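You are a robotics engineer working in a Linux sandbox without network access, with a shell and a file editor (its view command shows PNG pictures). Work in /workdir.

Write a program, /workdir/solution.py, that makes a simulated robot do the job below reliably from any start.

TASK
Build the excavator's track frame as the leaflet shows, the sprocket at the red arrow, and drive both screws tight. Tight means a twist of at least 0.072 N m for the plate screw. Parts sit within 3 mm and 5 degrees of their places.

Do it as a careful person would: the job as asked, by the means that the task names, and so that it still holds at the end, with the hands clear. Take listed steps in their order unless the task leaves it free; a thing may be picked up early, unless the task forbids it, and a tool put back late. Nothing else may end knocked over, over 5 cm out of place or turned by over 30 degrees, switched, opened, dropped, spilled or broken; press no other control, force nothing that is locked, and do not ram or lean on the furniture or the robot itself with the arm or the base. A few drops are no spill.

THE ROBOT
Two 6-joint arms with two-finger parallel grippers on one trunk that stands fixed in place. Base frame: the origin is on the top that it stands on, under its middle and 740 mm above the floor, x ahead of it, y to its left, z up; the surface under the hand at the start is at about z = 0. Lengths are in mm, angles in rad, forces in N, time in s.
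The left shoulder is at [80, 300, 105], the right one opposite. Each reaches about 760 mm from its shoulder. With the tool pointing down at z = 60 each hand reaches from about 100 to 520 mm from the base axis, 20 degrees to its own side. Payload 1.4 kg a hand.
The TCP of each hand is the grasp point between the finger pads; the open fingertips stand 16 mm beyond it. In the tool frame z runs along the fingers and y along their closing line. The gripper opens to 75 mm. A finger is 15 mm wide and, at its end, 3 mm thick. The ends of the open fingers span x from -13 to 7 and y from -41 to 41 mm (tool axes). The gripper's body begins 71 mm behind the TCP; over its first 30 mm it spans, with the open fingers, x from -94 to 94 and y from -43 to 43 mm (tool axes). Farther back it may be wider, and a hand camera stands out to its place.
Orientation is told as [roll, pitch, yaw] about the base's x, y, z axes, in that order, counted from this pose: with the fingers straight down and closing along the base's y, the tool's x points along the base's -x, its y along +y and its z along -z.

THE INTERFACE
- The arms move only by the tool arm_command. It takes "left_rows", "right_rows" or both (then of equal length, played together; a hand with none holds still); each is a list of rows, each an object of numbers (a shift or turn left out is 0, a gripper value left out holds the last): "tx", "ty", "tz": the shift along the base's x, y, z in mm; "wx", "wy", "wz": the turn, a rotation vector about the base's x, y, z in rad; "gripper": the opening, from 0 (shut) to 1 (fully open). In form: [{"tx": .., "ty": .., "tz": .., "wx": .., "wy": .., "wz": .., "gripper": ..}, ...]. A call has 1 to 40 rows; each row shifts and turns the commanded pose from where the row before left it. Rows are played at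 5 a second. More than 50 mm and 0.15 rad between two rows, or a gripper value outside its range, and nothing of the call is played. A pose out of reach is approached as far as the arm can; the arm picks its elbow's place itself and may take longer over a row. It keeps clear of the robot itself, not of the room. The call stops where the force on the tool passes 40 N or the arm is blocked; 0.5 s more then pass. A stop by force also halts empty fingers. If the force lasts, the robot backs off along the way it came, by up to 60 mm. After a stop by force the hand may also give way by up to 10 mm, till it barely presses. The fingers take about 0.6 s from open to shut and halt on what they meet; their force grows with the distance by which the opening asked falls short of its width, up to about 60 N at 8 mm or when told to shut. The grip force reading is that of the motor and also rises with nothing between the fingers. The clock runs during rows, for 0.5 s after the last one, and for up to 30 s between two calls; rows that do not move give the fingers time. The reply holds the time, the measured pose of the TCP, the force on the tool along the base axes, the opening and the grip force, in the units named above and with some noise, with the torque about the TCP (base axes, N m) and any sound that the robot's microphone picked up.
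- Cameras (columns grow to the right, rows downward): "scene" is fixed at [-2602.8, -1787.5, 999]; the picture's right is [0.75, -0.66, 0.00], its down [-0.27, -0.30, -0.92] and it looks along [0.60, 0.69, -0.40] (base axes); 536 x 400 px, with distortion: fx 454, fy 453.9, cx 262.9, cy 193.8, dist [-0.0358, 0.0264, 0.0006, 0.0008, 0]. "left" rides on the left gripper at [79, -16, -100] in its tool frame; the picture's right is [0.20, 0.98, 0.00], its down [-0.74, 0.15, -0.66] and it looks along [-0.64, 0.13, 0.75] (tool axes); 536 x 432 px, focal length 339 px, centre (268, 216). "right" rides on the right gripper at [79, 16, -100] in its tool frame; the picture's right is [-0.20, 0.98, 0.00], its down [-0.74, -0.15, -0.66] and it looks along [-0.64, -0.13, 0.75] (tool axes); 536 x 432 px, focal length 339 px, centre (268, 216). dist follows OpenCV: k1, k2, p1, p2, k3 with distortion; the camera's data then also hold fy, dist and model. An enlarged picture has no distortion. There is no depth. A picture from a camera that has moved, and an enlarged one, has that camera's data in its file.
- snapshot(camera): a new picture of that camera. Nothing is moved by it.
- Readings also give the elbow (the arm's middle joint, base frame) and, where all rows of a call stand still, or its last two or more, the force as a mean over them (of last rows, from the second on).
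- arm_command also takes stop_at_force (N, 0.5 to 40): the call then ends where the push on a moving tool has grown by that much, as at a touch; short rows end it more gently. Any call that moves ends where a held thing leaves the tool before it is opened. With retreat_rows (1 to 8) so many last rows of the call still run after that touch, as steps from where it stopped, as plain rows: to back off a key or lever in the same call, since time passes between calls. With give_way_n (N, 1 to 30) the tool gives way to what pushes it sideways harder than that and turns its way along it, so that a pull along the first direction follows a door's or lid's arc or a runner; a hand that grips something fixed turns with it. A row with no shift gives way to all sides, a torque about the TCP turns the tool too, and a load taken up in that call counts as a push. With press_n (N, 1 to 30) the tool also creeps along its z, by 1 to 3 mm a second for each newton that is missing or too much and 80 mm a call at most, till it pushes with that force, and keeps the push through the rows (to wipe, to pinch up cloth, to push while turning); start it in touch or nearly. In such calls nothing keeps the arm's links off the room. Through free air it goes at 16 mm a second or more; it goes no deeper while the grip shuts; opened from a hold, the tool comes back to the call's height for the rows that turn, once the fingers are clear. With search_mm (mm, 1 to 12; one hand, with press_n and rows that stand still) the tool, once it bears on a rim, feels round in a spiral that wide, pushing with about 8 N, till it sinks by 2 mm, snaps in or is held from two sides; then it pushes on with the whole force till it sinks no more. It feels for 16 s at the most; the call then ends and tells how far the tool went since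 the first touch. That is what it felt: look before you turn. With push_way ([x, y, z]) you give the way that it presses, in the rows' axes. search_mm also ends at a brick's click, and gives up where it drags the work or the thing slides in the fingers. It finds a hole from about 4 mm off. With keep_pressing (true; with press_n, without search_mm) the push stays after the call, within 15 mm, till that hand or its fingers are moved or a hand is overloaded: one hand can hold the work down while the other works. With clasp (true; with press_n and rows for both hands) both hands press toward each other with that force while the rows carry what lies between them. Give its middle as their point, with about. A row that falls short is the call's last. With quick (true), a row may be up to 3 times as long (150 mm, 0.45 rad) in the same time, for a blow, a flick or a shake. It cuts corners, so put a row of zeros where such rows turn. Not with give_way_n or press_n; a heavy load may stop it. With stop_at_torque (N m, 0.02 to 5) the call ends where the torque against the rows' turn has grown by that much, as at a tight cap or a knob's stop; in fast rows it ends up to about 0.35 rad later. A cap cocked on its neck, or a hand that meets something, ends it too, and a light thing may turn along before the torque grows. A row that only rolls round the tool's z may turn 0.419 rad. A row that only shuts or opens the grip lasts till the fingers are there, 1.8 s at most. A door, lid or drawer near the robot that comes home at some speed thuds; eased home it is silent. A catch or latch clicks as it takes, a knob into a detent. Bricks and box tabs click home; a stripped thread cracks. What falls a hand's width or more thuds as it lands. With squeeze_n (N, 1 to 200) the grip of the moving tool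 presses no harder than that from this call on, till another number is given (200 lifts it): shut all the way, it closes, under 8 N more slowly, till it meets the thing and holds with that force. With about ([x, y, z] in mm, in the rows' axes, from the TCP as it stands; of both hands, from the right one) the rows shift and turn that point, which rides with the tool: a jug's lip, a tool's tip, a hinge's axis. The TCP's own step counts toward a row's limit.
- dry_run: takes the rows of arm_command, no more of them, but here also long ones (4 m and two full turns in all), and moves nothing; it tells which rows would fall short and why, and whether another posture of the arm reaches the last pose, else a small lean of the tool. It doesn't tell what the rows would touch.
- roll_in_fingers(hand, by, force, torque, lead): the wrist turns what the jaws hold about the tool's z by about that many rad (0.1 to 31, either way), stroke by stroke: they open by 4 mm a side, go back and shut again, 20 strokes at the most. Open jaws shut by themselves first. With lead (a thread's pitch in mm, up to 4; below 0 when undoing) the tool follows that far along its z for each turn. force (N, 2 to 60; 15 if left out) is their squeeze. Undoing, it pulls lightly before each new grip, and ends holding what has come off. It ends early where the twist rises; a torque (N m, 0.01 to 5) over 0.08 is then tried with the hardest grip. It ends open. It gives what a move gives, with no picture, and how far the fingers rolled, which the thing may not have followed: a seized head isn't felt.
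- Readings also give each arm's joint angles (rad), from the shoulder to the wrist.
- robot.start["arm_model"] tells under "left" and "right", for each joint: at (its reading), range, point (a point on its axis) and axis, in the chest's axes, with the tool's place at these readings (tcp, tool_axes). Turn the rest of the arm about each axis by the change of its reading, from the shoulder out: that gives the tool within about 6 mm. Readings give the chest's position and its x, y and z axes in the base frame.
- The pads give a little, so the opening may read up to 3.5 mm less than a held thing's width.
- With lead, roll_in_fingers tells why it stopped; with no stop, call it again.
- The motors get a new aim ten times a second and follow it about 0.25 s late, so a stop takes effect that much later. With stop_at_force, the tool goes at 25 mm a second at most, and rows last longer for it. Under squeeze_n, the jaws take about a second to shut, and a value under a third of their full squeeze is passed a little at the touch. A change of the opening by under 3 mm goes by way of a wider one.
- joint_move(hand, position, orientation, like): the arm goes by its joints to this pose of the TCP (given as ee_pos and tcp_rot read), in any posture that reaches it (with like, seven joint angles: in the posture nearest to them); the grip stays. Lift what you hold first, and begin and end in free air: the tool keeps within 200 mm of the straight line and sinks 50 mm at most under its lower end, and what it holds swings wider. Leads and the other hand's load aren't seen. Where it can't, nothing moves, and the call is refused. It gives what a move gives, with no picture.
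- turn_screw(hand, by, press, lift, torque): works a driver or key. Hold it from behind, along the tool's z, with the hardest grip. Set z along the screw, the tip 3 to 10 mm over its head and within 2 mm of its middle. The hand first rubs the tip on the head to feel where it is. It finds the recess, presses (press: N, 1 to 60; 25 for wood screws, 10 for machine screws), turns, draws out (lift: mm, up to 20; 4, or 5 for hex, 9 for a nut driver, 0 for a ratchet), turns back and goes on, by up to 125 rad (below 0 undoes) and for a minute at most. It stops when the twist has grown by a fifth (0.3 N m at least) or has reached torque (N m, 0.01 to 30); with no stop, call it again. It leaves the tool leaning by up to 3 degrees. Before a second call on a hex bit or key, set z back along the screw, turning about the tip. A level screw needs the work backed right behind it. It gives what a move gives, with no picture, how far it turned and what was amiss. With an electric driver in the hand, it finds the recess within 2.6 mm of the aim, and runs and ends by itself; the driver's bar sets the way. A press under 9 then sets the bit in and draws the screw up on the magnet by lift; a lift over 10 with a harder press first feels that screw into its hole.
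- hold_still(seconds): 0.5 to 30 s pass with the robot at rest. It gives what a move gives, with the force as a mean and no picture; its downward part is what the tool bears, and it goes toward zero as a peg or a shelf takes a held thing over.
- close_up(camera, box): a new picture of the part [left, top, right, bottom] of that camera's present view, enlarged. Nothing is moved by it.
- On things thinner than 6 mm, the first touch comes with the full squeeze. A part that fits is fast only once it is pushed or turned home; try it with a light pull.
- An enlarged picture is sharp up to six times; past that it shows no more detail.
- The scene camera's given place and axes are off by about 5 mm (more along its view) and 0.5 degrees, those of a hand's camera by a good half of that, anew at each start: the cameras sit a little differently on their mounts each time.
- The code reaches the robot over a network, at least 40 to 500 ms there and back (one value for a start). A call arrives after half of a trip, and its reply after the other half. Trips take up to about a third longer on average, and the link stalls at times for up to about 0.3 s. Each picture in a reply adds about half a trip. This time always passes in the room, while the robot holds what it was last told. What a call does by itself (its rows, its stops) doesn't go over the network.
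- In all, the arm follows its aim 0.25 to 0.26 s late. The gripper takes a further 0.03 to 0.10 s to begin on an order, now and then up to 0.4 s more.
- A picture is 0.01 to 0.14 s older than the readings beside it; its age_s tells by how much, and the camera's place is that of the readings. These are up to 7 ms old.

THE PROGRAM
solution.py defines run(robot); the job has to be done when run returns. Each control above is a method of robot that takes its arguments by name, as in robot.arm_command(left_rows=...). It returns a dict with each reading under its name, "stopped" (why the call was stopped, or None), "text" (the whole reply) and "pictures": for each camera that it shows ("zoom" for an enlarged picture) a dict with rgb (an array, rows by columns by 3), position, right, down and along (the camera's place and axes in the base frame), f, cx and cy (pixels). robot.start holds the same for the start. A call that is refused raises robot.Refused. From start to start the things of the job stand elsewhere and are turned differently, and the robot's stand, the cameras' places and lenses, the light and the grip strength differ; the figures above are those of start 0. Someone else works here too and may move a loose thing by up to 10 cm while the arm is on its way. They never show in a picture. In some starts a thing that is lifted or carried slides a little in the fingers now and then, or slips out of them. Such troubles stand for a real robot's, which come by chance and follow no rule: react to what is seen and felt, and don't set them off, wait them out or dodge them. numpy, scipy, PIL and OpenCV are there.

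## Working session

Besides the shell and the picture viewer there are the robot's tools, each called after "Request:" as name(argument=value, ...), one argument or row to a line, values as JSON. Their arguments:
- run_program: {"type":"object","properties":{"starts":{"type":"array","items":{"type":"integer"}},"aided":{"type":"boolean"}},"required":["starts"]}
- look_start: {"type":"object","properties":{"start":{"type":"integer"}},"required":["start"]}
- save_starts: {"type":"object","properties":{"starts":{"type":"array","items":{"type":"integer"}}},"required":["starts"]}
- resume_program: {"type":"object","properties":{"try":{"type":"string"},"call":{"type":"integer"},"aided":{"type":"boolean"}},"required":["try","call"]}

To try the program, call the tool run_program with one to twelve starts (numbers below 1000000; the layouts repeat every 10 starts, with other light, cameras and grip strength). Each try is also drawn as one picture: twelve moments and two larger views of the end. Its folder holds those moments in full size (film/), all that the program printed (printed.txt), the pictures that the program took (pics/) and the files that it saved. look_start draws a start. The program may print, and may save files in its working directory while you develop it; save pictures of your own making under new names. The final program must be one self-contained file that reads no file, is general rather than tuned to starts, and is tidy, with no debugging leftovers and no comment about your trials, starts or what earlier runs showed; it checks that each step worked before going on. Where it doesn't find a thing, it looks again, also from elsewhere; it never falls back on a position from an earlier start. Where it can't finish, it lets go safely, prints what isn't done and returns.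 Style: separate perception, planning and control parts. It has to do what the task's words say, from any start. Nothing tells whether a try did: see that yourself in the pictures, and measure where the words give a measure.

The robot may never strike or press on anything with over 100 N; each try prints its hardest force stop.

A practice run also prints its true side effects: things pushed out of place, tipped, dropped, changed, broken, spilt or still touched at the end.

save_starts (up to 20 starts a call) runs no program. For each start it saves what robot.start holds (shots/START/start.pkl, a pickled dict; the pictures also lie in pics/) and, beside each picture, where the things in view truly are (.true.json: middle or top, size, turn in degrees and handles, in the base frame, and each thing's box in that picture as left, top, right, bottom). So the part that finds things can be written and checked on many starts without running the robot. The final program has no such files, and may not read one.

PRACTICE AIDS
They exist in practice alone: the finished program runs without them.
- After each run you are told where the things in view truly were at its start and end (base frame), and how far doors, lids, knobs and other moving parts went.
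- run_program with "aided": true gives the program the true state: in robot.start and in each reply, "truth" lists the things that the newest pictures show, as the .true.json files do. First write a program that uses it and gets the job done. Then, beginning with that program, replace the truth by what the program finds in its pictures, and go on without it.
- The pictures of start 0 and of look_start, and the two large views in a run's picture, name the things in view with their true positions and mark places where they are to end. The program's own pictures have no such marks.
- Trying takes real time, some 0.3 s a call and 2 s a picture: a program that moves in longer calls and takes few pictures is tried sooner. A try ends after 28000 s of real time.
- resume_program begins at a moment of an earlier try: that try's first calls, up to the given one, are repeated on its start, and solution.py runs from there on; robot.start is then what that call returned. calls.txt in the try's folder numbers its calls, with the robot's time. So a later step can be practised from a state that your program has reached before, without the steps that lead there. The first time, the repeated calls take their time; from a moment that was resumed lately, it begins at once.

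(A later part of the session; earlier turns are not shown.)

```bash
cd /workdir; ls; ls dev; wc -l src/*.py; grep -n "fit_fallen_screw\|PLAIN_SCREW\|HEADINGS\|resting_at\|\.metal" src/*.py
```

```text
dev
pics
runs
shots
solution.py
src
start0
__pycache__
arm20.pkl
ba.py
brief.py
build.py
built.py
cal20.pkl
ck_l5.pkl
conv7.py
dv.py
dv_old.py
e1.py
e2.py
e3.py
ed.py
errm.py
errm2.py
fallback_traced.py
geo.py
geo1.pkl
geo2.pkl
geo2.py
geo3.py
kin.py
l5c.pkl
lay.py
layouts.pkl
lib0.py
mont.py
poses0.pkl
poses3.pkl
s7.pkl
self.pkl
sh.py
src_old
src_v10
src_v11
src_v2
src_v3
src_v4
src_v5
src_v6
src_v7
src_v8
src_v9
sv.py
t1.py
t10.py
t11.py
t12.py
t13.py
t14.py
t15.py
t16.py
t17.py
t2.py
t20.py
t21.py
t22.py
t23.py
t24.py
t25.py
t3.py
t4.py
t5.py
t6.py
t7.py
t8.py
t9.py
t_a.py
t_as.py
t_as2.py
t_b.py
t_b2.py
t_b3.py
t_c.py
t_carve.py
t_cock.py
t_id.py
t_id2.py
t_id3.py
t_jut.py
t_l.py
t_l5.py
t_l5b.py
t_l5c.py
t_l5d.py
t_l5e.py
t_mc.py
t_p5.py
t_p6.py
t_p7.py
t_p8.py
t_s.py
t_sag.py
t_sc.py
t_sc2.py
t_sc3.py
t_sc4.py
t_sc5.py
t_sc6.py
t_sc7.py
t_sh.py
t_sh2.py
t_tr.py
t_truth.py
traced.py
truecam.py
vis0.py
   133 src/a_geometry.py
   318 src/b_shapes.py
   149 src/c_arm.py
   295 src/d_fit.py
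   300 src/e_scene.py
   428 src/f_plan.py
   256 src/g_hand.py
   313 src/h_bench.py
   586 src/i_job.py
  2778 total
src/e_scene.py:7:MAP_CELL, STRAY_REACH, PLAIN_SCREW = 4.0, 28.0, 0.75
src/e_scene.py:8:HEADINGS = np.radians(np.arange(0, 360, 15))
src/e_scene.py:152:def fit_fallen_screw(view, metal, guess, reach, turns):
src/e_scene.py:176:def resting_at(view, shape, rest, pixel):
src/e_scene.py:184:    guess = resting_at(view, shape, shifted(shape.lying if lying else pose(), level * UP), pixel)
src/e_scene.py:213:    fit = fit_fallen_screw(view, colour.metal(view), resting_at(view, SCREW, SCREW.lying, pixel), reach, HEADINGS)
src/e_scene.py:215:    return screw if fit.share > PLAIN_SCREW and share_around(table, screw.hull) > 0.7 else None
src/e_scene.py:237:    rests = [(pose(), shape.turns)] + [(shape.lying, HEADINGS)] * (shape in SLIM_PARTS)
src/e_scene.py:238:    levels = {floor_at(point + STRAY_REACH * heading(angle)) for angle in HEADINGS}
src/e_scene.py:241:    tries += [(fit_propped([view], shape, placed(rest, max(levels)), STRAY_REACH, HEADINGS, others), None)
src/e_scene.py:250:        fit = fit_fallen_screw(view, colour.metal(view) & ~twins, placed(shape.lying, level), STRAY_REACH, HEADINGS)
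src/e_scene.py:252:        if fit.share > PLAIN_SCREW and floor_at(thing.middle) == level:
src/i_job.py:53:                fit = fit_fallen_screw(view, self.colours[hand].metal(view), thing.pose, reach, turns)
```

```bash
cd /workdir; cat src/e_scene.py
```

```text
from d_fit import *
# ======================================================================================================
# Perception: what stands on the table
# ======================================================================================================

WORK_MIDDLE = np.array([150.0, -150.0, 0.0])
MAP_CELL, STRAY_REACH, PLAIN_SCREW = 4.0, 28.0, 0.75
HEADINGS = np.radians(np.arange(0, 360, 15))
MAP = np.dstack([*np.meshgrid(np.arange(-300, 900, MAP_CELL), np.arange(-900, 900, MAP_CELL)), np.zeros((450, 300))])


def disc(diameter):
    size = int(diameter) // 2 * 2 + 1
    return cv2.getStructuringElement(cv2.MORPH_ELLIPSE, (size, size))


def morph(mask, operation, diameter):
    return cv2.morphologyEx(mask.astype(np.uint8), operation, disc(diameter)) > 0


def log_colours(rgb):
    """Per pixel the logarithms of green, of red over green and of blue over green."""
    logs = np.log(cv2.GaussianBlur(rgb.astype(np.float32), (0, 0), 1.0) + 6)
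    return np.dstack([logs[..., 1], logs[..., 0] - logs[..., 1], logs[..., 2] - logs[..., 1]])


def sample(view, image, points):
    """The image's values where the view shows these points; zero outside of it."""
    pixels = view.pixels(points).astype(np.float32)
    values = cv2.remap(image.astype(np.float32), pixels.reshape(-1, pixels.shape[-2], 2), None, cv2.INTER_NEAREST)
    return values.reshape(pixels.shape[:-1] + image.shape[2:])


def covered(view, hulls, margin=0):
    """The pixels that these convex sets of points cover, and those up to margin pixels around them."""
    mask = np.zeros(view.rgb.shape[:2], np.uint8)
    for points in hulls:
        ahead = points[(points - view.eye) @ view.camera[:3, 2] > 20]
        if len(ahead) > 2:
            cv2.fillConvexPoly(mask, cv2.convexHull(view.pixels(ahead).round().astype(np.int32)), 1)
    return morph(mask, cv2.MORPH_DILATE, 2 * margin + 1)


def behind_gripper(view):
    return covered(view, [apply(view.tool, solid.corners) for solid in view.gripper], view.f / 60)


class TableColour:
    """The green of the table's top as one camera shows it."""

    def __init__(self, views):
        colours = np.vstack([log_colours(view.rgb)[~behind_gripper(view) & (view.rgb.max(2) < 250)][::7]
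                             for view in views])
        colours = colours[(colours[:, 1] + colours[:, 2] / 2 < 0) & (colours[:, 0] > np.median(colours[:, 0]) - 0.4)]
        counts, reds, blues = np.histogram2d(colours[:, 1], colours[:, 2], np.arange(-0.8, 0.6, 0.02))
        row, column = np.unravel_index(cv2.GaussianBlur(counts, (0, 0), 1).argmax(), counts.shape)
        self.green = np.median(colours[np.linalg.norm(colours[:, 1:] - (reds[row], blues[column]), axis=1) < 0.05], 0)

    def relative(self, view):
        return log_colours(view.rgb) - self.green

    def table(self, view):
        light, red, blue = self.relative(view).transpose(2, 0, 1)
        washed_out = (view.rgb[..., 1] > 250) & (view.rgb[..., 2] > 200) & (self.green[0] > np.log(215))
        return (np.hypot(red, blue) < 0.09) & (light > -0.7) | washed_out

    def wooden(self, view):
        _, red, blue = self.relative(view).transpose(2, 0, 1)
        return (red > 0.15) & (blue < -0.12)

    def metal(self, view):
        """What is light grey."""
        light, red, _ = self.relative(view).transpose(2, 0, 1)
        return (light > -0.7) & (red < 0.45) & ~self.table(view) & ~self.wooden(view) & ~behind_gripper(view)

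    def pale(self, view):
        """Paper, and the floor beyond the table's edge."""
        light, red, blue = self.relative(view).transpose(2, 0, 1)
        return (light > -0.25) & (red - blue < 0.4)


def find_sheets(view, colour):
    """Frame and side plate, found by their red arrows: (shape, fit) for each that the view shows."""
    relative, table, open_view = colour.relative(view), colour.table(view), ~behind_gripper(view)
    red = relative[..., 1] > np.where(relative[..., 2] > -0.25, 0.45, 0.7)
    _, _, stats, centres = cv2.connectedComponentsWithStats(red.astype(np.uint8))
    inner, outer = sheet_rim(6) * (0.92, 0.7, 1), sheet_rim(6) * (1.1, 1.4, 1)
    found = []
    for area, centre in zip(stats[1:, cv2.CC_STAT_AREA], centres[1:]):
        area *= (norm(view.on_level(centre, 0) - view.eye) / view.f) ** 2
        if not 100 < area < 700:
            continue
        around = view.on_level(centre, 0) + circle_edge(0, 0, 0, 16, 12)[:, :3]
        yellow = np.median(sample(view, relative[..., 1] - relative[..., 2], around)) > 0.22
        shape, level, face = (PLATE, REST_LEVEL, PLATE_THICKNESS) if yellow else (FRAME, 0.0, SHEET)
        arrow = view.on_level(centre, level + face) - face * UP
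        places = [flat_pose(*arrow[:2], yaw, level) @ pose((*-ARROW.mean(0), 0))
                  for yaw in np.radians(np.arange(0, 360, 3))]
        votes = np.where(table, 1.0, -1.0) * open_view
        inside, outside = (sample(view, votes, np.array([apply(place, ring) for place in places])).mean(1)
                           for ring in (inner, outer))
        best = np.argmax(outside - inside)
        if outside[best] > 0.15 and inside[best] < -0.4:
            fit = fit_sheet_freely(view, shape, places[best])
            if fit.share > 0.6 and fit.count > 80:
                found.append((shape, fit))
    return found


def bulky(mask, scale):
    """What of a mask (scale: mm a pixel) belongs to things far larger than the loose parts."""
    inner = cv2.distanceTransform(mask.astype(np.uint8), cv2.DIST_L2, 3) * scale > 36
    return mask & (cv2.distanceTransform((~inner).astype(np.uint8), cv2.DIST_L2, 3) * scale < 56)


@dataclass
class Overview:
    """A picture from high above the table, with its camera's table colour and the robot's parts that stand in it."""
    view: View
    colour: TableColour
    robot: list

    def open_to_view(self):
        return ~behind_gripper(self.view) & ~covered(self.view, self.robot, 3)

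    def odd_pixels(self, sheets):
        """What differs from the bare table around it, and belongs neither to these hulls nor to anything bulky."""
        view, scale = self.view, self.view.eye[2] / self.view.f
        known = covered(view, sheets, 3 / scale) | ~self.open_to_view()
        table = self.colour.table(view)
        weight = (morph(table, cv2.MORPH_ERODE, 4 / scale) & ~known).astype(np.float32)
        weighted = np.dstack([view.lab * weight[..., None], weight])
        ground = cv2.GaussianBlur(weighted, (0, 0), 5 / scale) + 0.02 * cv2.blur(weighted, (int(80 / scale),) * 2)
        odd = np.linalg.norm(view.lab - ground[..., :3] / (ground[..., 3:] + 1e-6), axis=2) > 9
        large = morph(bulky(~morph(table, cv2.MORPH_OPEN, 5 / scale) & ~known, scale), cv2.MORPH_DILATE, 6 / scale)
        return morph(odd, cv2.MORPH_CLOSE, 4 / scale) & ~known & ~large


def thickest_spot(view, odd):
    """The middle of the thickest patch of odd pixels and that patch, or None where only specks are left."""
    scale = view.eye[2] / view.f
    depth = cv2.distanceTransform(odd.astype(np.uint8), cv2.DIST_L2, 3) * scale
    row, column = np.unravel_index(depth.argmax(), depth.shape)
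    if depth[row, column] < 1.7:
        return None
    rows, columns = np.indices(odd.shape)
    labels = cv2.connectedComponents(odd.astype(np.uint8))[1]
    patch = (labels == labels[row, column]) & (np.hypot(rows - row, columns - column) * scale < 45)
    return np.array([columns[patch].mean(), rows[patch].mean()]), patch


def fit_fallen_screw(view, metal, guess, reach, turns):
    """The pose of a screw that lies near the guess; as its sides mirror the ground, it is found by its bare metal."""
    def silhouette(girth, margin):
        return covered(view, [apply(tried, solid.hull * (girth, girth, 1)) for solid in SCREW.solids], margin / scale)

    best = Fit(guess)
    for reach, turns in ((reach, turns), (2, np.radians(np.arange(-10, 11, 2)))):
        guess, best = best.pose, Fit(best.pose)
        middle = Thing(SCREW, guess).middle
        scale = norm(middle - view.eye) / view.f
        border = int(reach / scale)
        padded = np.pad(metal, border, constant_values=True).astype(np.float32)
        for angle in turns:
            tried = turned_about(middle, turn(angle * UP)) @ guess
            core, ring = silhouette(0.6, 0), silhouette(1, 2.5) & ~silhouette(1, 0.3)
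            scores = cv2.matchTemplate(padded, np.float32(core / (core.sum() + 1) - ring / (ring.sum() + 1)),
                                       cv2.TM_CCORR)
            _, score, _, corner = cv2.minMaxLoc(scores)
            if score > best.share:
                there = view.on_level(view.pixels(middle) + corner - border, middle[2])
                best = Fit(shifted(tried, there - middle), score, int(core.sum()))
    return best


def resting_at(view, shape, rest, pixel):
    """The resting pose, slid over its floor to what the view shows at that pixel."""
    middle = apply(rest, UP * shape.height / 2)
    return shifted(rest, view.on_level(pixel, middle[2]) - middle)


def fit_part(view, shape, pixel, reach, lying=False, level=0.0):
    """The best pose of a part that stands or lies within reach (mm) of what the view shows at that pixel."""
    guess = resting_at(view, shape, shifted(shape.lying if lying else pose(), level * UP), pixel)
    return fit_lying([view], shape, guess, reach, np.radians(np.arange(0, 360, 12)) if lying else shape.turns)


def identify(view, colour, pixel, reach, sheets):
    """The part that an enlarged picture shows near that pixel, on the table or in the screw block; or None."""
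    def share_around(mask, hull):
        scale = norm(hull.mean(0) - view.eye) / view.f
        around = covered(view, [hull], 5 / scale) & ~covered(view, [hull], 1.5 / scale) & bare
        return (mask & around).sum() / (around.sum() + 1)

    table, bare = colour.table(view), ~behind_gripper(view) & ~covered(view, sheets)
    found = {}
    for shape, lying in [(shape, False) for shape in PARTS] + [(shape, True) for shape in SLIM_PARTS]:
        fit = fit_part(view, shape, pixel, reach, lying)
        hull = Thing(shape, fit.pose).hull
        sight = view.in_sight(hull).mean()
        if (fit.share < 0.62 or fit.count < 25 or fit.least_share < 0.42
                or lying and (fit.least_share < 0.5 or sight < 0.6)):
            continue
        if share_around(table, hull) > (0.6 if lying and fit.least_share < 0.66 else 0.35):
            place = fit.pose
        elif shape is SCREW and not lying and share_around(colour.pale(view), hull) < 0.3:
            place = fit_part(view, shape, view.pixels(hull.mean(0)), 4, level=BLOCK_LEVEL).pose
        else:
            continue
        found[Thing(shape, place, sight * fit.share)] = fit.count * fit.share ** 2
    if found:
        return max(found, key=found.get)
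    fit = fit_fallen_screw(view, colour.metal(view), resting_at(view, SCREW, SCREW.lying, pixel), reach, HEADINGS)
    screw = Thing(SCREW, fit.pose, 0.6 * fit.share)
    return screw if fit.share > PLAIN_SCREW and share_around(table, screw.hull) > 0.7 else None


def leaning_poses(shape):
    """A spread of the poses in which a part may lean on something, with its top toward x and its lowest rim at 0."""
    leans = (0.3, 0.6, 0.9, 1.2) if shape in SLIM_PARTS else () if shape is SCREW else (0.25, 0.5, 0.8, 1.1, 1.4)
    rims = np.vstack([solid.hull for solid in shape.solids])
    rotations = [turn((0, lean, 0)) @ turn(spin * UP) for lean in leans for spin in shape.turns[::4]]
    return [pose(-(rims @ rotation[2]).min() * UP, rotation) for rotation in rotations]


def identify_stray(view, colour, shape, point, floor_at, known):
    """The part of that shape that has dropped near that point, on or against the known things; or None.

    floor_at tells the level of the table, the frame or the plate at a point.
    """
    def placed(rest, level):
        return shifted(rest, (*(point - apply(rest, UP * shape.height / 2))[:2], level))

    twins = covered(view, [thing.hull for thing in known if thing.shape is shape], 4)
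    view.ignore(twins)
    others = [(thing.shape, thing.pose) for thing in known]
    rests = [(pose(), shape.turns)] + [(shape.lying, HEADINGS)] * (shape in SLIM_PARTS)
    levels = {floor_at(point + STRAY_REACH * heading(angle)) for angle in HEADINGS}
    tries = [(fit_lying([view], shape, placed(rest, level), STRAY_REACH, turns, others), level)
             for level in levels for rest, turns in rests]
    tries += [(fit_propped([view], shape, placed(rest, max(levels)), STRAY_REACH, HEADINGS, others), None)
              for rest in leaning_poses(shape)]
    found = {}
    for fit, level in tries:
        thing = Thing(shape, fit.pose, fit.share)
        thing.floor = floor_at(thing.middle)
        if fit.share > 0.66 and fit.count > 45 and fit.least_share > 0.5 and level in (None, thing.floor):
            found[thing] = fit.count * fit.share ** 2 * (0.85 if level is None else 1)
    for level in levels if shape is SCREW and not found else ():
        fit = fit_fallen_screw(view, colour.metal(view) & ~twins, placed(shape.lying, level), STRAY_REACH, HEADINGS)
        thing = Thing(shape, fit.pose, 0.6 * fit.share, level)
        if fit.share > PLAIN_SCREW and floor_at(thing.middle) == level:
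            found[thing] = fit.share + level
    return max(found, key=found.get, default=None)


class TableMap:
    """Where the table has been seen bare, and where the air has been seen through at a screwdriver's height."""

    def __init__(self):
        self.bare, self.airy = np.zeros((2, *MAP.shape[:2]), bool)
        self.times_seen, self.times_pale = np.zeros((2, *MAP.shape[:2]))

    def add(self, overview):
        view, colour, clear = overview.view, overview.colour, overview.open_to_view()
        table = colour.table(view)
        self.bare |= sample(view, clear & morph(table, cv2.MORPH_OPEN, view.f / 100), MAP) > 0
        low = morph(clear & morph(table | colour.wooden(view), cv2.MORPH_CLOSE, view.f / 80),
                    cv2.MORPH_ERODE, view.f / 40)
        self.airy |= sample(view, low, np.array([MAP + level * UP for level in (115, 140, 165)])).any(0)
        self.times_seen += sample(view, clear, MAP)
        self.times_pale += sample(view, clear & colour.pale(view), MAP)

    @staticmethod
    def at(cells, points):
        index = ((np.asarray(points)[..., :2] - MAP[0, 0, :2]) / MAP_CELL).round().astype(int)
        index = np.clip(index, 0, np.array(cells.shape[::-1]) - 1)
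        return cells[index[..., 1], index[..., 0]]

    def clutter(self, known):
        """Upright columns (x, y, radius, top) that fill what stands on the table apart from the known hulls.

        Small things are low; bulky ones are as tall as the tool block or its drivers; pale ones slope like the leaflet.
        """
        free = np.zeros(self.bare.shape, np.uint8)
        for hull in known:
            cv2.fillConvexPoly(free, cv2.convexHull(((hull - MAP[0, 0])[:, :2] / MAP_CELL).round().astype(np.int32)), 1)
        free = self.bare | morph(free, cv2.MORPH_DILATE, 24 / MAP_CELL)
        unseen, paleness = self.times_seen == 0, self.times_pale / np.maximum(self.times_seen, 1)
        taken = morph(~unseen & ~free, cv2.MORPH_OPEN, 3)
        pale = cv2.blur(paleness * taken, (21, 21)) > 0.3 * cv2.blur(1.0 * taken, (21, 21))
        tall, sloping = bulky(taken, MAP_CELL) & ~pale, bulky(taken | unseen, MAP_CELL) & taken & pale
        drivers = tall & morph(tall & ~self.airy, cv2.MORPH_DILATE, 3)
        points = MAP[::3, ::3][(taken | unseen)[::3, ::3]]
        toward_robot = points[:, None] - unit(points - WORK_MIDDLE)[:, None] * np.arange(0, 200, MAP_CELL)[:, None]
        behind_edge = np.cumsum(self.at(free, toward_robot), axis=1) == 0
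        on_slope = (self.at(sloping, toward_robot) & behind_edge).any(1) & ~behind_edge[:, -1]
        tops = np.select([self.at(drivers, points), self.at(tall, points), on_slope, self.at(taken & ~sloping, points)],
                         [230, 72, 1.4 * MAP_CELL * behind_edge.sum(1), 19])
        return np.column_stack([points[:, :2], np.full(len(points), 8.0), tops])[tops > 0]
```

```bash
cd /workdir; cat src/i_job.py
```

```text
from h_bench import *
# ======================================================================================================
# Control: picking parts up and getting them to where they belong
# ======================================================================================================


def poised(load, tool, foot, axis=UP):
    """The pose close to that of the tool in which the load stands along the axis with its foot at that point."""
    return upright(tool @ load.pose, foot, axis) @ inverse(load.pose)


class Mode(Enum):
    DIRECT = "carried straight to its place"
    RELAY = "carried to a spot on the way there"
    SHOVE = "pushed out of a place where it can't be gripped"


@dataclass
class Route:
    """What a hand does next to get a part to its place."""
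    hand: Hand
    thing: Thing
    transfer: Transfer
    merit: float
    mode: Mode = Mode.DIRECT


class Handler(Scout):
    """Picks loose parts up, sets them down and hands them on from arm to arm."""

    def __init__(self, robot):
        super().__init__(robot)
        self.hand, self.grasp, self.last_place = self.hands[0], None, None
        self.setbacks_with_load = 0

    def approach(self, hand, grasp):
        self.hand, self.grasp = hand, grasp
        self.travel(hand, grasp.postures[0], grasp.opening)

    def reach_for(self, hand, thing, grasp):
        """Brings the hand down to a grasp at a part, following what the camera shows; returns the correction."""
        shape, standing, correction = thing.shape, not (thing.lies or thing.propped), pose()
        turns = shape.turns if standing else np.radians(np.arange(-24, 25, 6)) if thing.lies else (0.0,)
        sheets = [(sheet.shape, sheet.pose) for sheet in self.bench.sheets]
        self.last_place = thing.middle
        self.approach(hand, grasp)
        self.bench.forget(thing.middle)
        for height, reach, within, least_share in ((45, 20, 3.0, 0.55), (6, 4, 0.5, 0.45)):
            middle = thing.middle
            hand.go(raised_to(correction @ grasp.tool, thing.hull[:, 2].max() + height), 12, within)
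            view = hand.look(middle, 2 * (max(shape.radius, 12 * thing.lies) + reach) + 25)
            if shape is SCREW and thing.lies:
                fit = fit_fallen_screw(view, self.colours[hand].metal(view), thing.pose, reach, turns)
            else:
                fit = (fit_propped if thing.propped else fit_lying)([view], shape, thing.pose, reach, turns, sheets)
            if fit.share < least_share or fit.count < 20:
                self.bench.miss(thing)
                raise Setback(f"the {shape.name} isn't where it was seen")
            swing = turn(UP * (top_heading(fit.pose) - top_heading(thing.pose)) * thing.lies)
            thing.pose = upright(fit.pose, fit.pose[:3, 3]) if standing else fit.pose
            correction = shifted(turned_about(middle, swing), thing.middle - middle) @ correction
        left = hand.lower(correction @ grasp.tool)
        if left > 3:
            raise Setback(f"something is in the way at the {shape.name}")
        if left < -1.5:
            hand.settle(correction @ grasp.tool, 1.8)
        return correction

    def pick(self, hand, thing, grasp):
        self.reach_for(hand, thing, grasp)
        held = inverse(hand.tool) @ thing.pose
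        held[1, 3] -= apply(held, UP * thing.shape.grip_level)[1]
        hand.grip(55 if thing.shape is SCREW else 30)
        hand.load, self.setbacks_with_load = Thing(thing.shape, held), 0
        if not hand.holds:
            raise Setback(f"the fingers missed the {thing.shape.name}")
        if thing.shape is SCREW and not thing.lies:
            hand.draw_out(SCREW_LENGTH)
        hand.rise()

    def shove(self, hand, thing, transfer):
        """Pushes a part over the table; it then has to be found anew."""
        correction = self.reach_for(hand, thing, transfer.pick)
        first, last = correction @ transfer.pick.tool, correction @ transfer.put.tool
        hand.line(last, 4)
        hand.line(shifted(last, 6 * unit((first - last)[:3, 3]) + 2 * UP), 4)
        hand.rise(stride=6)

    def measure_load(self, hand, others=(), keep_depth=False):
        """Measures how the part sits between the fingers; returns the picture."""
        shape = hand.load.shape
        view = hand.look(apply(hand.carried, UP * shape.height / 3), 2 * shape.radius + 34)
        fit = fit_held(view, shape, hand.carried, others)
        if not fit.good:
            raise Setback(f"the {shape.name} isn't seen between the fingers")
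        seen = at_distance(fit.pose, view.eye, norm(hand.carried[:3, 3] - view.eye)) if keep_depth else fit.pose
        hand.load.pose = inverse(view.tool) @ seen
        return view

    def set_down(self, hand, grasp):
        """Sets the load on the table at that grasp; it then has to be found anew."""
        def aim(height):
            return shifted(grasp.tool, (height - apply(grasp.tool @ load.pose, load.shape.hull)[:, 2].min()) * UP)

        load = hand.load
        self.approach(hand, grasp)
        hand.go(aim(8), 10, 1.0)
        hand.lower(aim(-0.5), lean=3.0)
        self.last_place = hand.carried[:3, 3]
        hand.open(pick_opening(load.shape))
        hand.rise(stride=6)

    def spots(self, near):
        """Free places on the table where a part can be left for either arm, the handiest first."""
        spots = self.bench.free_spots(38)
        reach = [np.abs(np.linalg.norm(spots - hand.arm.base, axis=1) - 330) for hand in self.ready]
        return spots[np.argsort(np.max(reach, axis=0) + 0.1 * np.linalg.norm(spots - near, axis=1))][:90:3]

    def put_aside(self, hand):
        """Leaves the load on a free place, standing if it can."""
        for lean, spot in itertools.product((hand.load.shape.safe_lean, np.pi), self.spots(hand.carried[:3, 3])):
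            if put := plan_put(hand.arm, hand.load, spot, self.columns(hand), lean):
                return self.set_down(hand, put)
        raise Setback(f"there is no place to leave the {hand.load.shape.name}")

    def transfer(self, hand, thing, foot, lean=0.0):
        if hand.arm.radius(thing.middle) > REACH:
            return None
        self.make_ready(hand, pick_opening(thing.shape))
        return plan_transfer(hand.arm, thing, foot, self.columns_around(hand, thing), self.columns(hand, foot), lean)

    def direct_route(self, things, foot):
        """The best route that brings one of these parts straight to that point, or None."""
        best = None
        for hand in self.ready:
            if not (best and best.merit > FAIR_MERIT):
                transfers = [(thing, self.transfer(hand, thing, foot)) for thing in things]
                best = best_of([best] + [Route(hand, thing, way, way.merit) for thing, way in transfers if way])
        return best

    def relay_route(self, things, foot):
        """The best route that first leaves one of these parts where it is taken on from more easily, or None."""
        self.park()
        best, spots = None, self.spots(foot)
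        onward = ((spot, self.direct_route([Thing(things[0].shape, pose(spot))], foot)) for spot in spots[:12])
        for spot, route in itertools.islice(((spot, route) for spot, route in onward if route), 4):
            for hand, thing in itertools.product(self.ready, things):
                if way := self.transfer(hand, thing, spot, thing.shape.safe_lean * thing.lies):
                    best = best_of([best, Route(hand, thing, way, rating(way.merit, route.merit) - RELAY_COST,
                                                Mode.RELAY)])
            if best and best.merit > FAIR_MERIT - RELAY_COST:
                break
        for spot, hand, thing in itertools.product(spots[:8], self.ready, things):
            if thing.lies and not (best and best.merit > FAIR_MERIT - 2 * RELAY_COST):
                way = plan_turning(hand.arm, thing, spot, self.columns_around(hand, thing))
                best = best_of([best, way and Route(hand, thing, way, way.merit - 2 * RELAY_COST, Mode.RELAY)])
        return best

    def slanted_route(self, things, foot):
        """The best route that takes one of these parts out of a cramped place with a slanted grasp, or None."""
        best = None
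        for hand, thing in itertools.product(self.ready, things):
            if thing.shape in SLIM_PARTS and not thing.lies and hand.arm.radius(thing.middle) < REACH:
                self.make_ready(hand, pick_opening(thing.shape))
                if way := plan_slanted(hand.arm, thing, self.spots(foot), self.columns_around(hand, thing)):
                    best = best_of([best, Route(hand, thing, way, way.merit - RELAY_COST, Mode.RELAY)])
        return best

    def shoving_route(self, things):
        """The best route that pushes one of these parts to where it has more room, or None."""
        best = None
        for hand, thing in itertools.product(self.ready, things):
            if not (best and best.merit > FAIR_MERIT) and hand.arm.radius(thing.middle) < REACH:
                self.make_ready(hand, thing.column[2])
                if way := plan_shove(hand.arm, thing, self.columns_around(hand, thing)):
                    best = best_of([best, Route(hand, thing, way, way.merit, Mode.SHOVE)])
        return best

    def route(self, things, foot):
        """The best route for one of these parts, or None; without a fair one the second arm is called in."""
        best = self.direct_route(things, foot)
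        if not (best and best.merit > FAIR_MERIT):
            best = best_of([best, self.relay_route(things, foot)])
        if not (best and best.merit > FAIR_MERIT - RELAY_COST) and len(self.ready) < len(self.hands):
            self.prepare(self.hands[1])
            return self.route(things, foot)
        if not (best and best.merit > POOR_MERIT):
            best = best_of([best, self.slanted_route(things, foot), self.shoving_route(things)])
        return best if best and best.merit > LEAST_MERIT else None

    def follow(self, route):
        if route.mode is Mode.SHOVE:
            return self.shove(route.hand, route.thing, route.transfer)
        self.pick(route.hand, route.thing, route.transfer.pick)
        if route.mode is Mode.RELAY:
            self.set_down(route.hand, route.transfer.put)

    def fetch(self, shape, foot):
        """Gets a part of that shape into a hand, over that point; returns the hand and the grasp that sets it there."""
        bench = self.bench
        for _ in range(7):
            if load := self.hand.load:
                usable = load.shape is shape and self.setbacks_with_load < 3
                if put := usable and plan_put(self.hand.arm, load, foot, self.columns(self.hand, foot)):
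                    self.approach(self.hand, put)
                    return self.hand, put
                self.put_aside(self.hand)
            self.take_stock([shape], self.last_place)
            if shape in bench.lacking() and self.last_place is not None:
                self.look_for_stray(shape, self.last_place)
            things = [thing for thing in bench.loose if thing.shape is shape]
            things = [thing for thing in things if thing.floor or thing.propped] or things
            if not things:
                bench.doubt()
                raise Setback(f"no {shape.name} is to be seen", weight=3)
            if route := self.route(things, foot):
                self.follow(route)
            else:
                bench.mistaken += [thing.hull for thing in things]
                bench.loose = [thing for thing in bench.loose if thing not in things]
        raise Setback(f"no {shape.name} can be brought to its place", weight=2)


# ======================================================================================================
# The job
# ======================================================================================================

PATIENCE = 8


class Builder(Handler):
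    """Takes the leaflet's steps in their order."""

    def steps(self):
        """Each step as its name and the function that takes it."""
        yield "finding the frame and the parts", self.survey
        for number, seat in enumerate(SEATS, 1):
            yield f"fitting part {number} ({seat.shape.name})", partial(self.mount, seat)
        yield "laying the side plate on", self.lay_plate
        for number, post in enumerate(POSTS, 1):
            yield f"setting screw {number}", partial(self.set_screw, post)
        for number, post in enumerate(POSTS, 1):
            yield f"driving screw {number}", partial(self.drive_screw, post)
        yield "trying screw 1 once more", partial(self.drive_screw, POSTS[0])

    def build(self):
        """Takes all steps; returns the names of those that aren't done."""
        steps = list(self.steps())
        while steps and self.persist(*steps[0]):
            steps.pop(0)
        self.withdraw()
        return [name for name, _ in steps]

    def persist(self, name, step):
        patience = PATIENCE
        while patience > 0:
            try:
                if patience < PATIENCE:
                    self.recover()
                step()
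                self.grasp = None
                return True
            except Setback as setback:
                print(f"Setback in {name}: {setback}")
                patience -= setback.weight
        return False

    def free_hands(self):
        """Opens fingers that are down and hold nothing, and lifts both hands."""
        for hand in self.hands:
            hand.rest()
            if not hand.holds and apply(hand.tool, FINGERTIP)[2] < TRAVEL_LEVEL - 10:
                hand.open(min(hand.opening + 6, FULL_OPENING))
            hand.load = hand.load if hand.holds else None
            hand.rise(stride=5)

    def recover(self):
        """Gets clear after a setback, and looks where the frame and the plate are now."""
        bench = self.bench
        if self.grasp:
            self.hand.arm.failed.append(self.grasp.postures[-1])
        self.grasp = None
        if self.hand.load:
            self.last_place = self.hand.carried[:3, 3]
            self.setbacks_with_load += 1
            if self.hand.load.shape is PLATE:
                bench.plate = Thing(PLATE, levelled(self.hand.carried, REST_LEVEL))
        self.free_hands()
        if self.hand.load and self.hand.load.shape is PLATE:
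            self.put_plate_back(self.hand)
        if self.hand in self.ready:
            for sheet in bench.sheets[bench.plate_on:]:
                self.find_again(self.hand, sheet)

    def withdraw(self):
        """Leaves what a hand still holds on the table, and parks both arms."""
        with suppress(Setback):
            self.free_hands()
            if self.hand.load and self.hand.load.shape is PLATE:
                self.put_plate_back(self.hand)
            elif self.hand.load:
                self.put_aside(self.hand)
        with suppress(Setback):
            self.park()

    def survey(self):
        if not self.ready:
            self.unfold()
        for hand in self.hands:
            if len(self.bench.sheets) < 2 or not self.ready:
                self.prepare(hand)
        if len(self.bench.sheets) < 2:
            raise Setback("the frame or the side plate isn't to be seen")
        self.take_stock(PARTS)

    def measure(self, hand, sheet, close=None):
        """Measures the frame or the plate under the hand, in a wide picture and a close one from the same place."""
        others = [(hand.load.shape, hand.carried)] if hand.load else []
        views = [hand.look()] + [close] * bool(close)
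        fit = fit_lying(views, sheet.shape, sheet.pose, 10, np.radians(np.arange(-4.5, 5, 1.5)), others)
        if not fit.good:
            raise Setback(f"the {sheet.shape.name} isn't where it was")
        self.bench.note(sheet, fit.pose)

    def let_go_near(self, point):
        """Whether the last part left the fingers over that point."""
        return not self.hand.load and self.last_place is not None and norm((self.last_place - point)[:2]) < 25

    def mount(self, seat):
        """Puts a part on its seat, unless one that slipped has landed there."""
        frame = self.bench.frame
        frame.pose = levelled(frame.pose, 0.0)
        point = apply(frame.pose, (*seat.at, seat.level))
        if not (self.let_go_near(point) and self.is_seated(self.hand, seat)):
            self.slide_on(*self.fetch(seat.shape, point), seat)
            if not self.is_seated(self.hand, seat):
                raise Setback(f"the {seat.shape.name} isn't down on its seat")
        self.bench.fill(seat)

    def slide_on(self, hand, put, seat):
        """Slides the part in the hand down its pin."""
        def aim(level):
            return poised(hand.load, put.tool, apply(frame.pose, (*seat.at, level)), frame.pose[:3, 2])

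        frame = self.bench.frame
        hand.go(aim(seat.pin_top + 14), 8, 1.5)
        self.measure(hand, frame, self.measure_load(hand))
        hand.go(aim(seat.pin_top + 3), 8, 0.6)
        for _ in range(5):
            hand.go(aim(seat.entry + 3), 4, 0.5)
            self.measure(hand, frame, self.measure_load(hand))
            hand.settle(aim(seat.entry + 2))
            if hand.lower(aim(seat.entry - 5), 1.5, within=0.7) < 1:
                break
        else:
            raise Setback(f"the {seat.shape.name} doesn't go over its pin")
        hand.lower(aim(seat.level + 0.5), 5.0)
        self.last_place = hand.carried[:3, 3]
        hand.open(release_opening(seat.shape))
        hand.rise(55, 8)

    def is_seated(self, hand, seat):
        """Looks whether a part is down on that seat; one that is stuck on the pin counts as loose."""
        bench, frame = self.bench, self.bench.frame
        point = apply(frame.pose, (*seat.at, seat.level + 14))
        bench.forget(point)
        for _ in self.stations(hand, point):
            close = hand.look(point, 2 * seat.shape.radius + 50)
            self.measure(hand, frame, close)
            others = [(other.shape, frame.pose @ other.pose) for other in bench.filled if other.at != seat.at]
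            fit = fit_on_pin(close, seat.shape, frame.pose @ seat.pose, (0, 4, 8, 13, 18, 23), others)
            if fit.good:
                hand.rise()
                stuck = apply(inverse(frame.pose), fit.pose[:3, 3])[2] > seat.level + 4
                bench.loose += [Thing(seat.shape, fit.pose)] * int(stuck)
                return not stuck
        return False

    def lift_plate(self):
        """Lifts the side plate with a hand that can also lay it on; returns that hand."""
        bench, plate = self.bench, self.bench.plate
        seat = levelled(bench.frame.pose, POST_TOP)
        for hand in self.hands:
            if hand not in self.ready:
                self.prepare(hand)
            self.make_ready(hand, PLATE_OPENING)
            hold = plan_plate_hold(hand.arm, plate.pose, seat, self.columns(hand, plate=False))
            if hold is not None:
                break
        else:
            raise Setback("no arm can both lift the side plate and lay it on")
        self.hand = hand
        self.travel(hand, above(hand.arm, plate.pose @ hold), PLATE_OPENING)
        for height in (28, 10):
            hand.go(shifted(plate.pose @ hold, (height + 2) * UP), 10, 0.6)
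            self.measure(hand, plate)
        if hand.lower(plate.pose @ hold) > 2.5:
            raise Setback("something is in the way at the side plate")
        held = inverse(hand.tool) @ plate.pose
        hand.grip(60)
        hand.load = Thing(PLATE, held)
        if not hand.holds:
            raise Setback("the fingers missed the side plate")
        bench.plate, bench.rest = None, plate.pose if bench.rest is None else bench.rest
        hand.rise(stride=6)
        return hand

    def put_plate_back(self, hand):
        """Lays the side plate in the hand on its rest again."""
        bench = self.bench
        bench.plate, tool = None, bench.rest @ inverse(hand.load.pose)
        self.travel(hand, above(hand.arm, tool))
        hand.go(shifted(tool, 10 * UP), 8, 1.0)
        hand.lower(tool)
        hand.open(PLATE_OPENING)
        bench.plate = Thing(PLATE, bench.rest)
        hand.rise()

    def lay_plate(self):
        """Lays the side plate over all pins, arrow over arrow, after sighting the frame past it from the sides."""
        def aim(level, aside=0.0):
            return frame.pose @ pose((0, aside, level)) @ inverse(hand.load.pose)

        def roomy(aside):
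            grasp = judge_grasp(hand.arm, aim(48, aside), PLATE_WIDTH, columns, 50)
            balls = grasp and arm_balls(hand.arm, grasp.postures[1], PLATE_WIDTH, load_balls(PLATE, hand.load.pose))
            return grasp and clearance(balls, columns) > 6 and keeps_clear(hand.arm, grasp.postures)

        frame, hand = self.bench.frame, self.lift_plate()
        frame.pose, columns = levelled(frame.pose, 0.0), self.columns(hand)
        sides = [next(filter(roomy, side * np.array([75, 60, 45, 36, 28])), None) for side in (-1, 1)]
        sides = list(filter(None, sides)) or [0.0]
        self.travel(hand, above(hand.arm, aim(48, sides[0])))
        for _ in range(3):
            hand.rise(48)
            seen = []
            for aside in sides:
                hand.line(aim(48, aside), 15)
                hand.rest()
                self.measure_plate_in_hand(hand)
                with suppress(Setback):
                    self.measure(hand, frame)
                    seen.append(frame.pose)
            if not seen:
                raise Setback("the track frame isn't seen past the side plate")
            frame.pose = nudged(seen[0], difference(seen[-1], seen[0]) / 2)
            hand.line(aim(44), 10)
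            for _ in range(3):
                hand.go(aim(AXLE_TOP + 3), 4, 0.4)
                if hand.lower(aim(POST_TOP), 1.5, within=0.7) < 2:
                    return self.release_plate(hand)
        raise Setback("the side plate doesn't go over the pins")

    def measure_plate_in_hand(self, hand):
        view = hand.look()
        guess = search(view, PLATE, hand.carried, 12, np.radians(np.arange(-4, 5)))[0]
        fit = refine([view], PLATE, guess, [3] * 3 + [0.04] * 3)
        if not fit.good:
            raise Setback("the side plate isn't seen between the fingers")
        hand.load.pose = inverse(view.tool) @ fit.pose

    def release_plate(self, hand):
        bench = self.bench
        bench.plate = Thing(PLATE, hand.carried)
        hand.open(PLATE_OPENING)
        hand.rise(stride=8)
        self.measure(hand, bench.plate)
        off = difference(bench.plate.pose, bench.frame.pose @ pose(POST_TOP * UP))
        if off[2] > 3.5 or norm(off[:2]) > 3:
            raise Setback("the side plate isn't down on the posts")
        bench.plate_on = True

    def set_screw(self, post):
        """Sets a screw into its post, unless one that slipped has landed there."""
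        point = apply(self.bench.plate.pose, (*post, -2))
        if not (self.let_go_near(point) and self.stands_in_hole(self.hand, post)):
            self.insert_screw(*self.fetch(SCREW, point), post)
            if not self.stands_in_hole(self.hand, post):
                raise Setback("the screw doesn't stand in its hole")

    def insert_screw(self, hand, put, post):
        """Feels for the plate with the screw in the hand, then sinks it through the hole."""
        def aim(height, aside=0.0):
            return poised(hand.load, put.tool, apply(plate.pose, (post[0], post[1] + aside, PLATE_THICKNESS + height)))

        def height_of(point):
            return apply(inverse(plate.pose), point)[2] - PLATE_THICKNESS

        plate = self.bench.plate
        hand.go(aim(8, -6), 8, 1.0)
        self.measure(hand, plate, self.measure_load(hand))
        if not judge_grasp(hand.arm, aim(0), SCREW_OPENING, self.columns(hand, apply(plate.pose, (*post, 0))), 55):
            raise Setback("the screw sits too crooked between the fingers")
        hand.line(aim(3, -6), 8)
        if not hand.touch_down(12):
            raise Setback("the screw doesn't meet the plate")
        view = self.measure_load(hand)
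        self.measure(hand, plate, view)
        foot = hand.carried[:3, 3]
        distance = norm(foot - view.eye) * height_of(view.eye) / (height_of(view.eye) - height_of(foot))
        hand.load.pose = inverse(hand.tool) @ at_distance(hand.carried, view.eye, distance)
        for _ in range(10):
            hand.play([-2.5 * SINK])
            hand.line(aim(2.5), 3)
            self.measure(hand, plate, self.measure_load(hand, keep_depth=True))
            hand.settle(aim(1.5), 0.5)
            hand.play([SINK * (height_of(hand.carried[:3, 3]) + 2.5) / 4] * 4)
            hand.play([SINK])
            if height_of(hand.carried[:3, 3]) < -1.5:
                hand.lower(aim(SCREW_TRAVEL - SCREW_LENGTH), 2.0, 3.0)
                held, jutting = hand.load.pose, lowest_corner(hand.tool) - hand.carried[2, 3]
                self.measure_load(hand, [(PLATE, plate.pose)], keep_depth=True)
                if height_of(hand.carried[:3, 3]) < -np.clip(jutting / 2, 1.5, 3):
                    break
                hand.load.pose = held
                hand.play([-2.5 * SINK] * 2)
        else:
            raise Setback("the screw doesn't go into its hole")
        self.last_place = hand.carried[:3, 3]
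        hand.open(SCREW_OPENING)
        hand.line(shifted(hand.tool, 6 * UP), 3)

    def stands_in_hole(self, hand, post):
        """Looks whether a screw stands in that post, and notes how high."""
        for _ in self.stations(hand, apply(self.bench.plate.pose, (*post, PLATE_THICKNESS))):
            gap = self.gap_under_head(hand, post, (SCREW_TRAVEL, 7, 9))
            if gap is not None:
                hand.rise()
                self.bench.screwed[post] = gap
                return True
        return False

    def gap_under_head(self, hand, post, guesses):
        """Measures the plate and how high a screw's head stands over it; None where the screw isn't seen."""
        plate = self.bench.plate
        close = hand.look(apply(plate.pose, (*post, PLATE_THICKNESS + guesses[0])), 40)
        self.measure(hand, plate, close)
        home = plate.pose @ pose((*post, PLATE_THICKNESS - SCREW_LENGTH))
        fit = fit_on_pin(close, SCREW, home, guesses, [(PLATE, plate.pose)])
        return float(fit.pose[2, 3] - home[2, 3]) if fit.good else None

    def drive_screw(self, post):
        """Turns a screw in with the fingertips, stroke by stroke, until twice in a row its twist stops the hand."""
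        def over_post(height):
            return apply(plate.pose, (*post, PLATE_THICKNESS + height))

        def grip_height():
            return max(bench.screwed[post] - 0.5, 1.0)

        bench, plate = self.bench, self.bench.plate
        for hand in self.ready:
            self.make_ready(hand, SCREW_OPENING)
            first, last = plan_stroke(hand.arm, over_post(1), self.columns(hand, over_post(1)))
            if first - last > 0.5:
                break
        else:
            raise Setback("no hand has room to turn the screw")
        self.hand, rotation, stops = hand, hand_rotation(first), 0
        self.travel(hand, above(hand.arm, tips_at(over_post(0), rotation)), SCREW_OPENING)
        hand.go(tips_at(over_post(14), rotation), 10, 1.5)
        self.measure(hand, plate)
        for _ in range(int(60 / (first - last)) + 6):
            hand.go(tips_at(over_post(grip_height() + 1), rotation), 3, 1.5)
            gap = self.gap_under_head(hand, post, [bench.screwed[post]])
            bench.screwed[post] = bench.screwed[post] if gap is None else gap
            if stops >= 2 and bench.screwed[post] < 1:
                return hand.rise()
            hand.settle(tips_at(over_post(grip_height()), rotation), 0.7)
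            if hand.push > 5:
                hand.play([-SINK])
            hand.grip(42)
            if hand.opening < 5:
                raise Setback("the fingers missed the screw's head")
            stopped = hand.twirl(over_post(grip_height()), first, last, 0.05 if stops else 0.14, stop_at_torque=0.1)
            stops = stops + 1 if stopped else 0
            reached = first - 1.6 + wrap(hand_yaw(hand.tool) - first + 1.6)
            bench.screwed[post] = max(0.0, bench.screwed[post] - SCREW_PITCH * (first - reached) / (2 * np.pi))
            hand.open(SCREW_OPENING)
            hand.play([-3 * SINK])
            hand.twirl(over_post(grip_height() + 3), reached, first)
        raise Setback("the screw doesn't get tight")


def run(robot):
    undone = Builder(robot).build()
    print("Not done: " + "; ".join(undone) + "." if undone else "The track frame is built and both screws are tight.")
```

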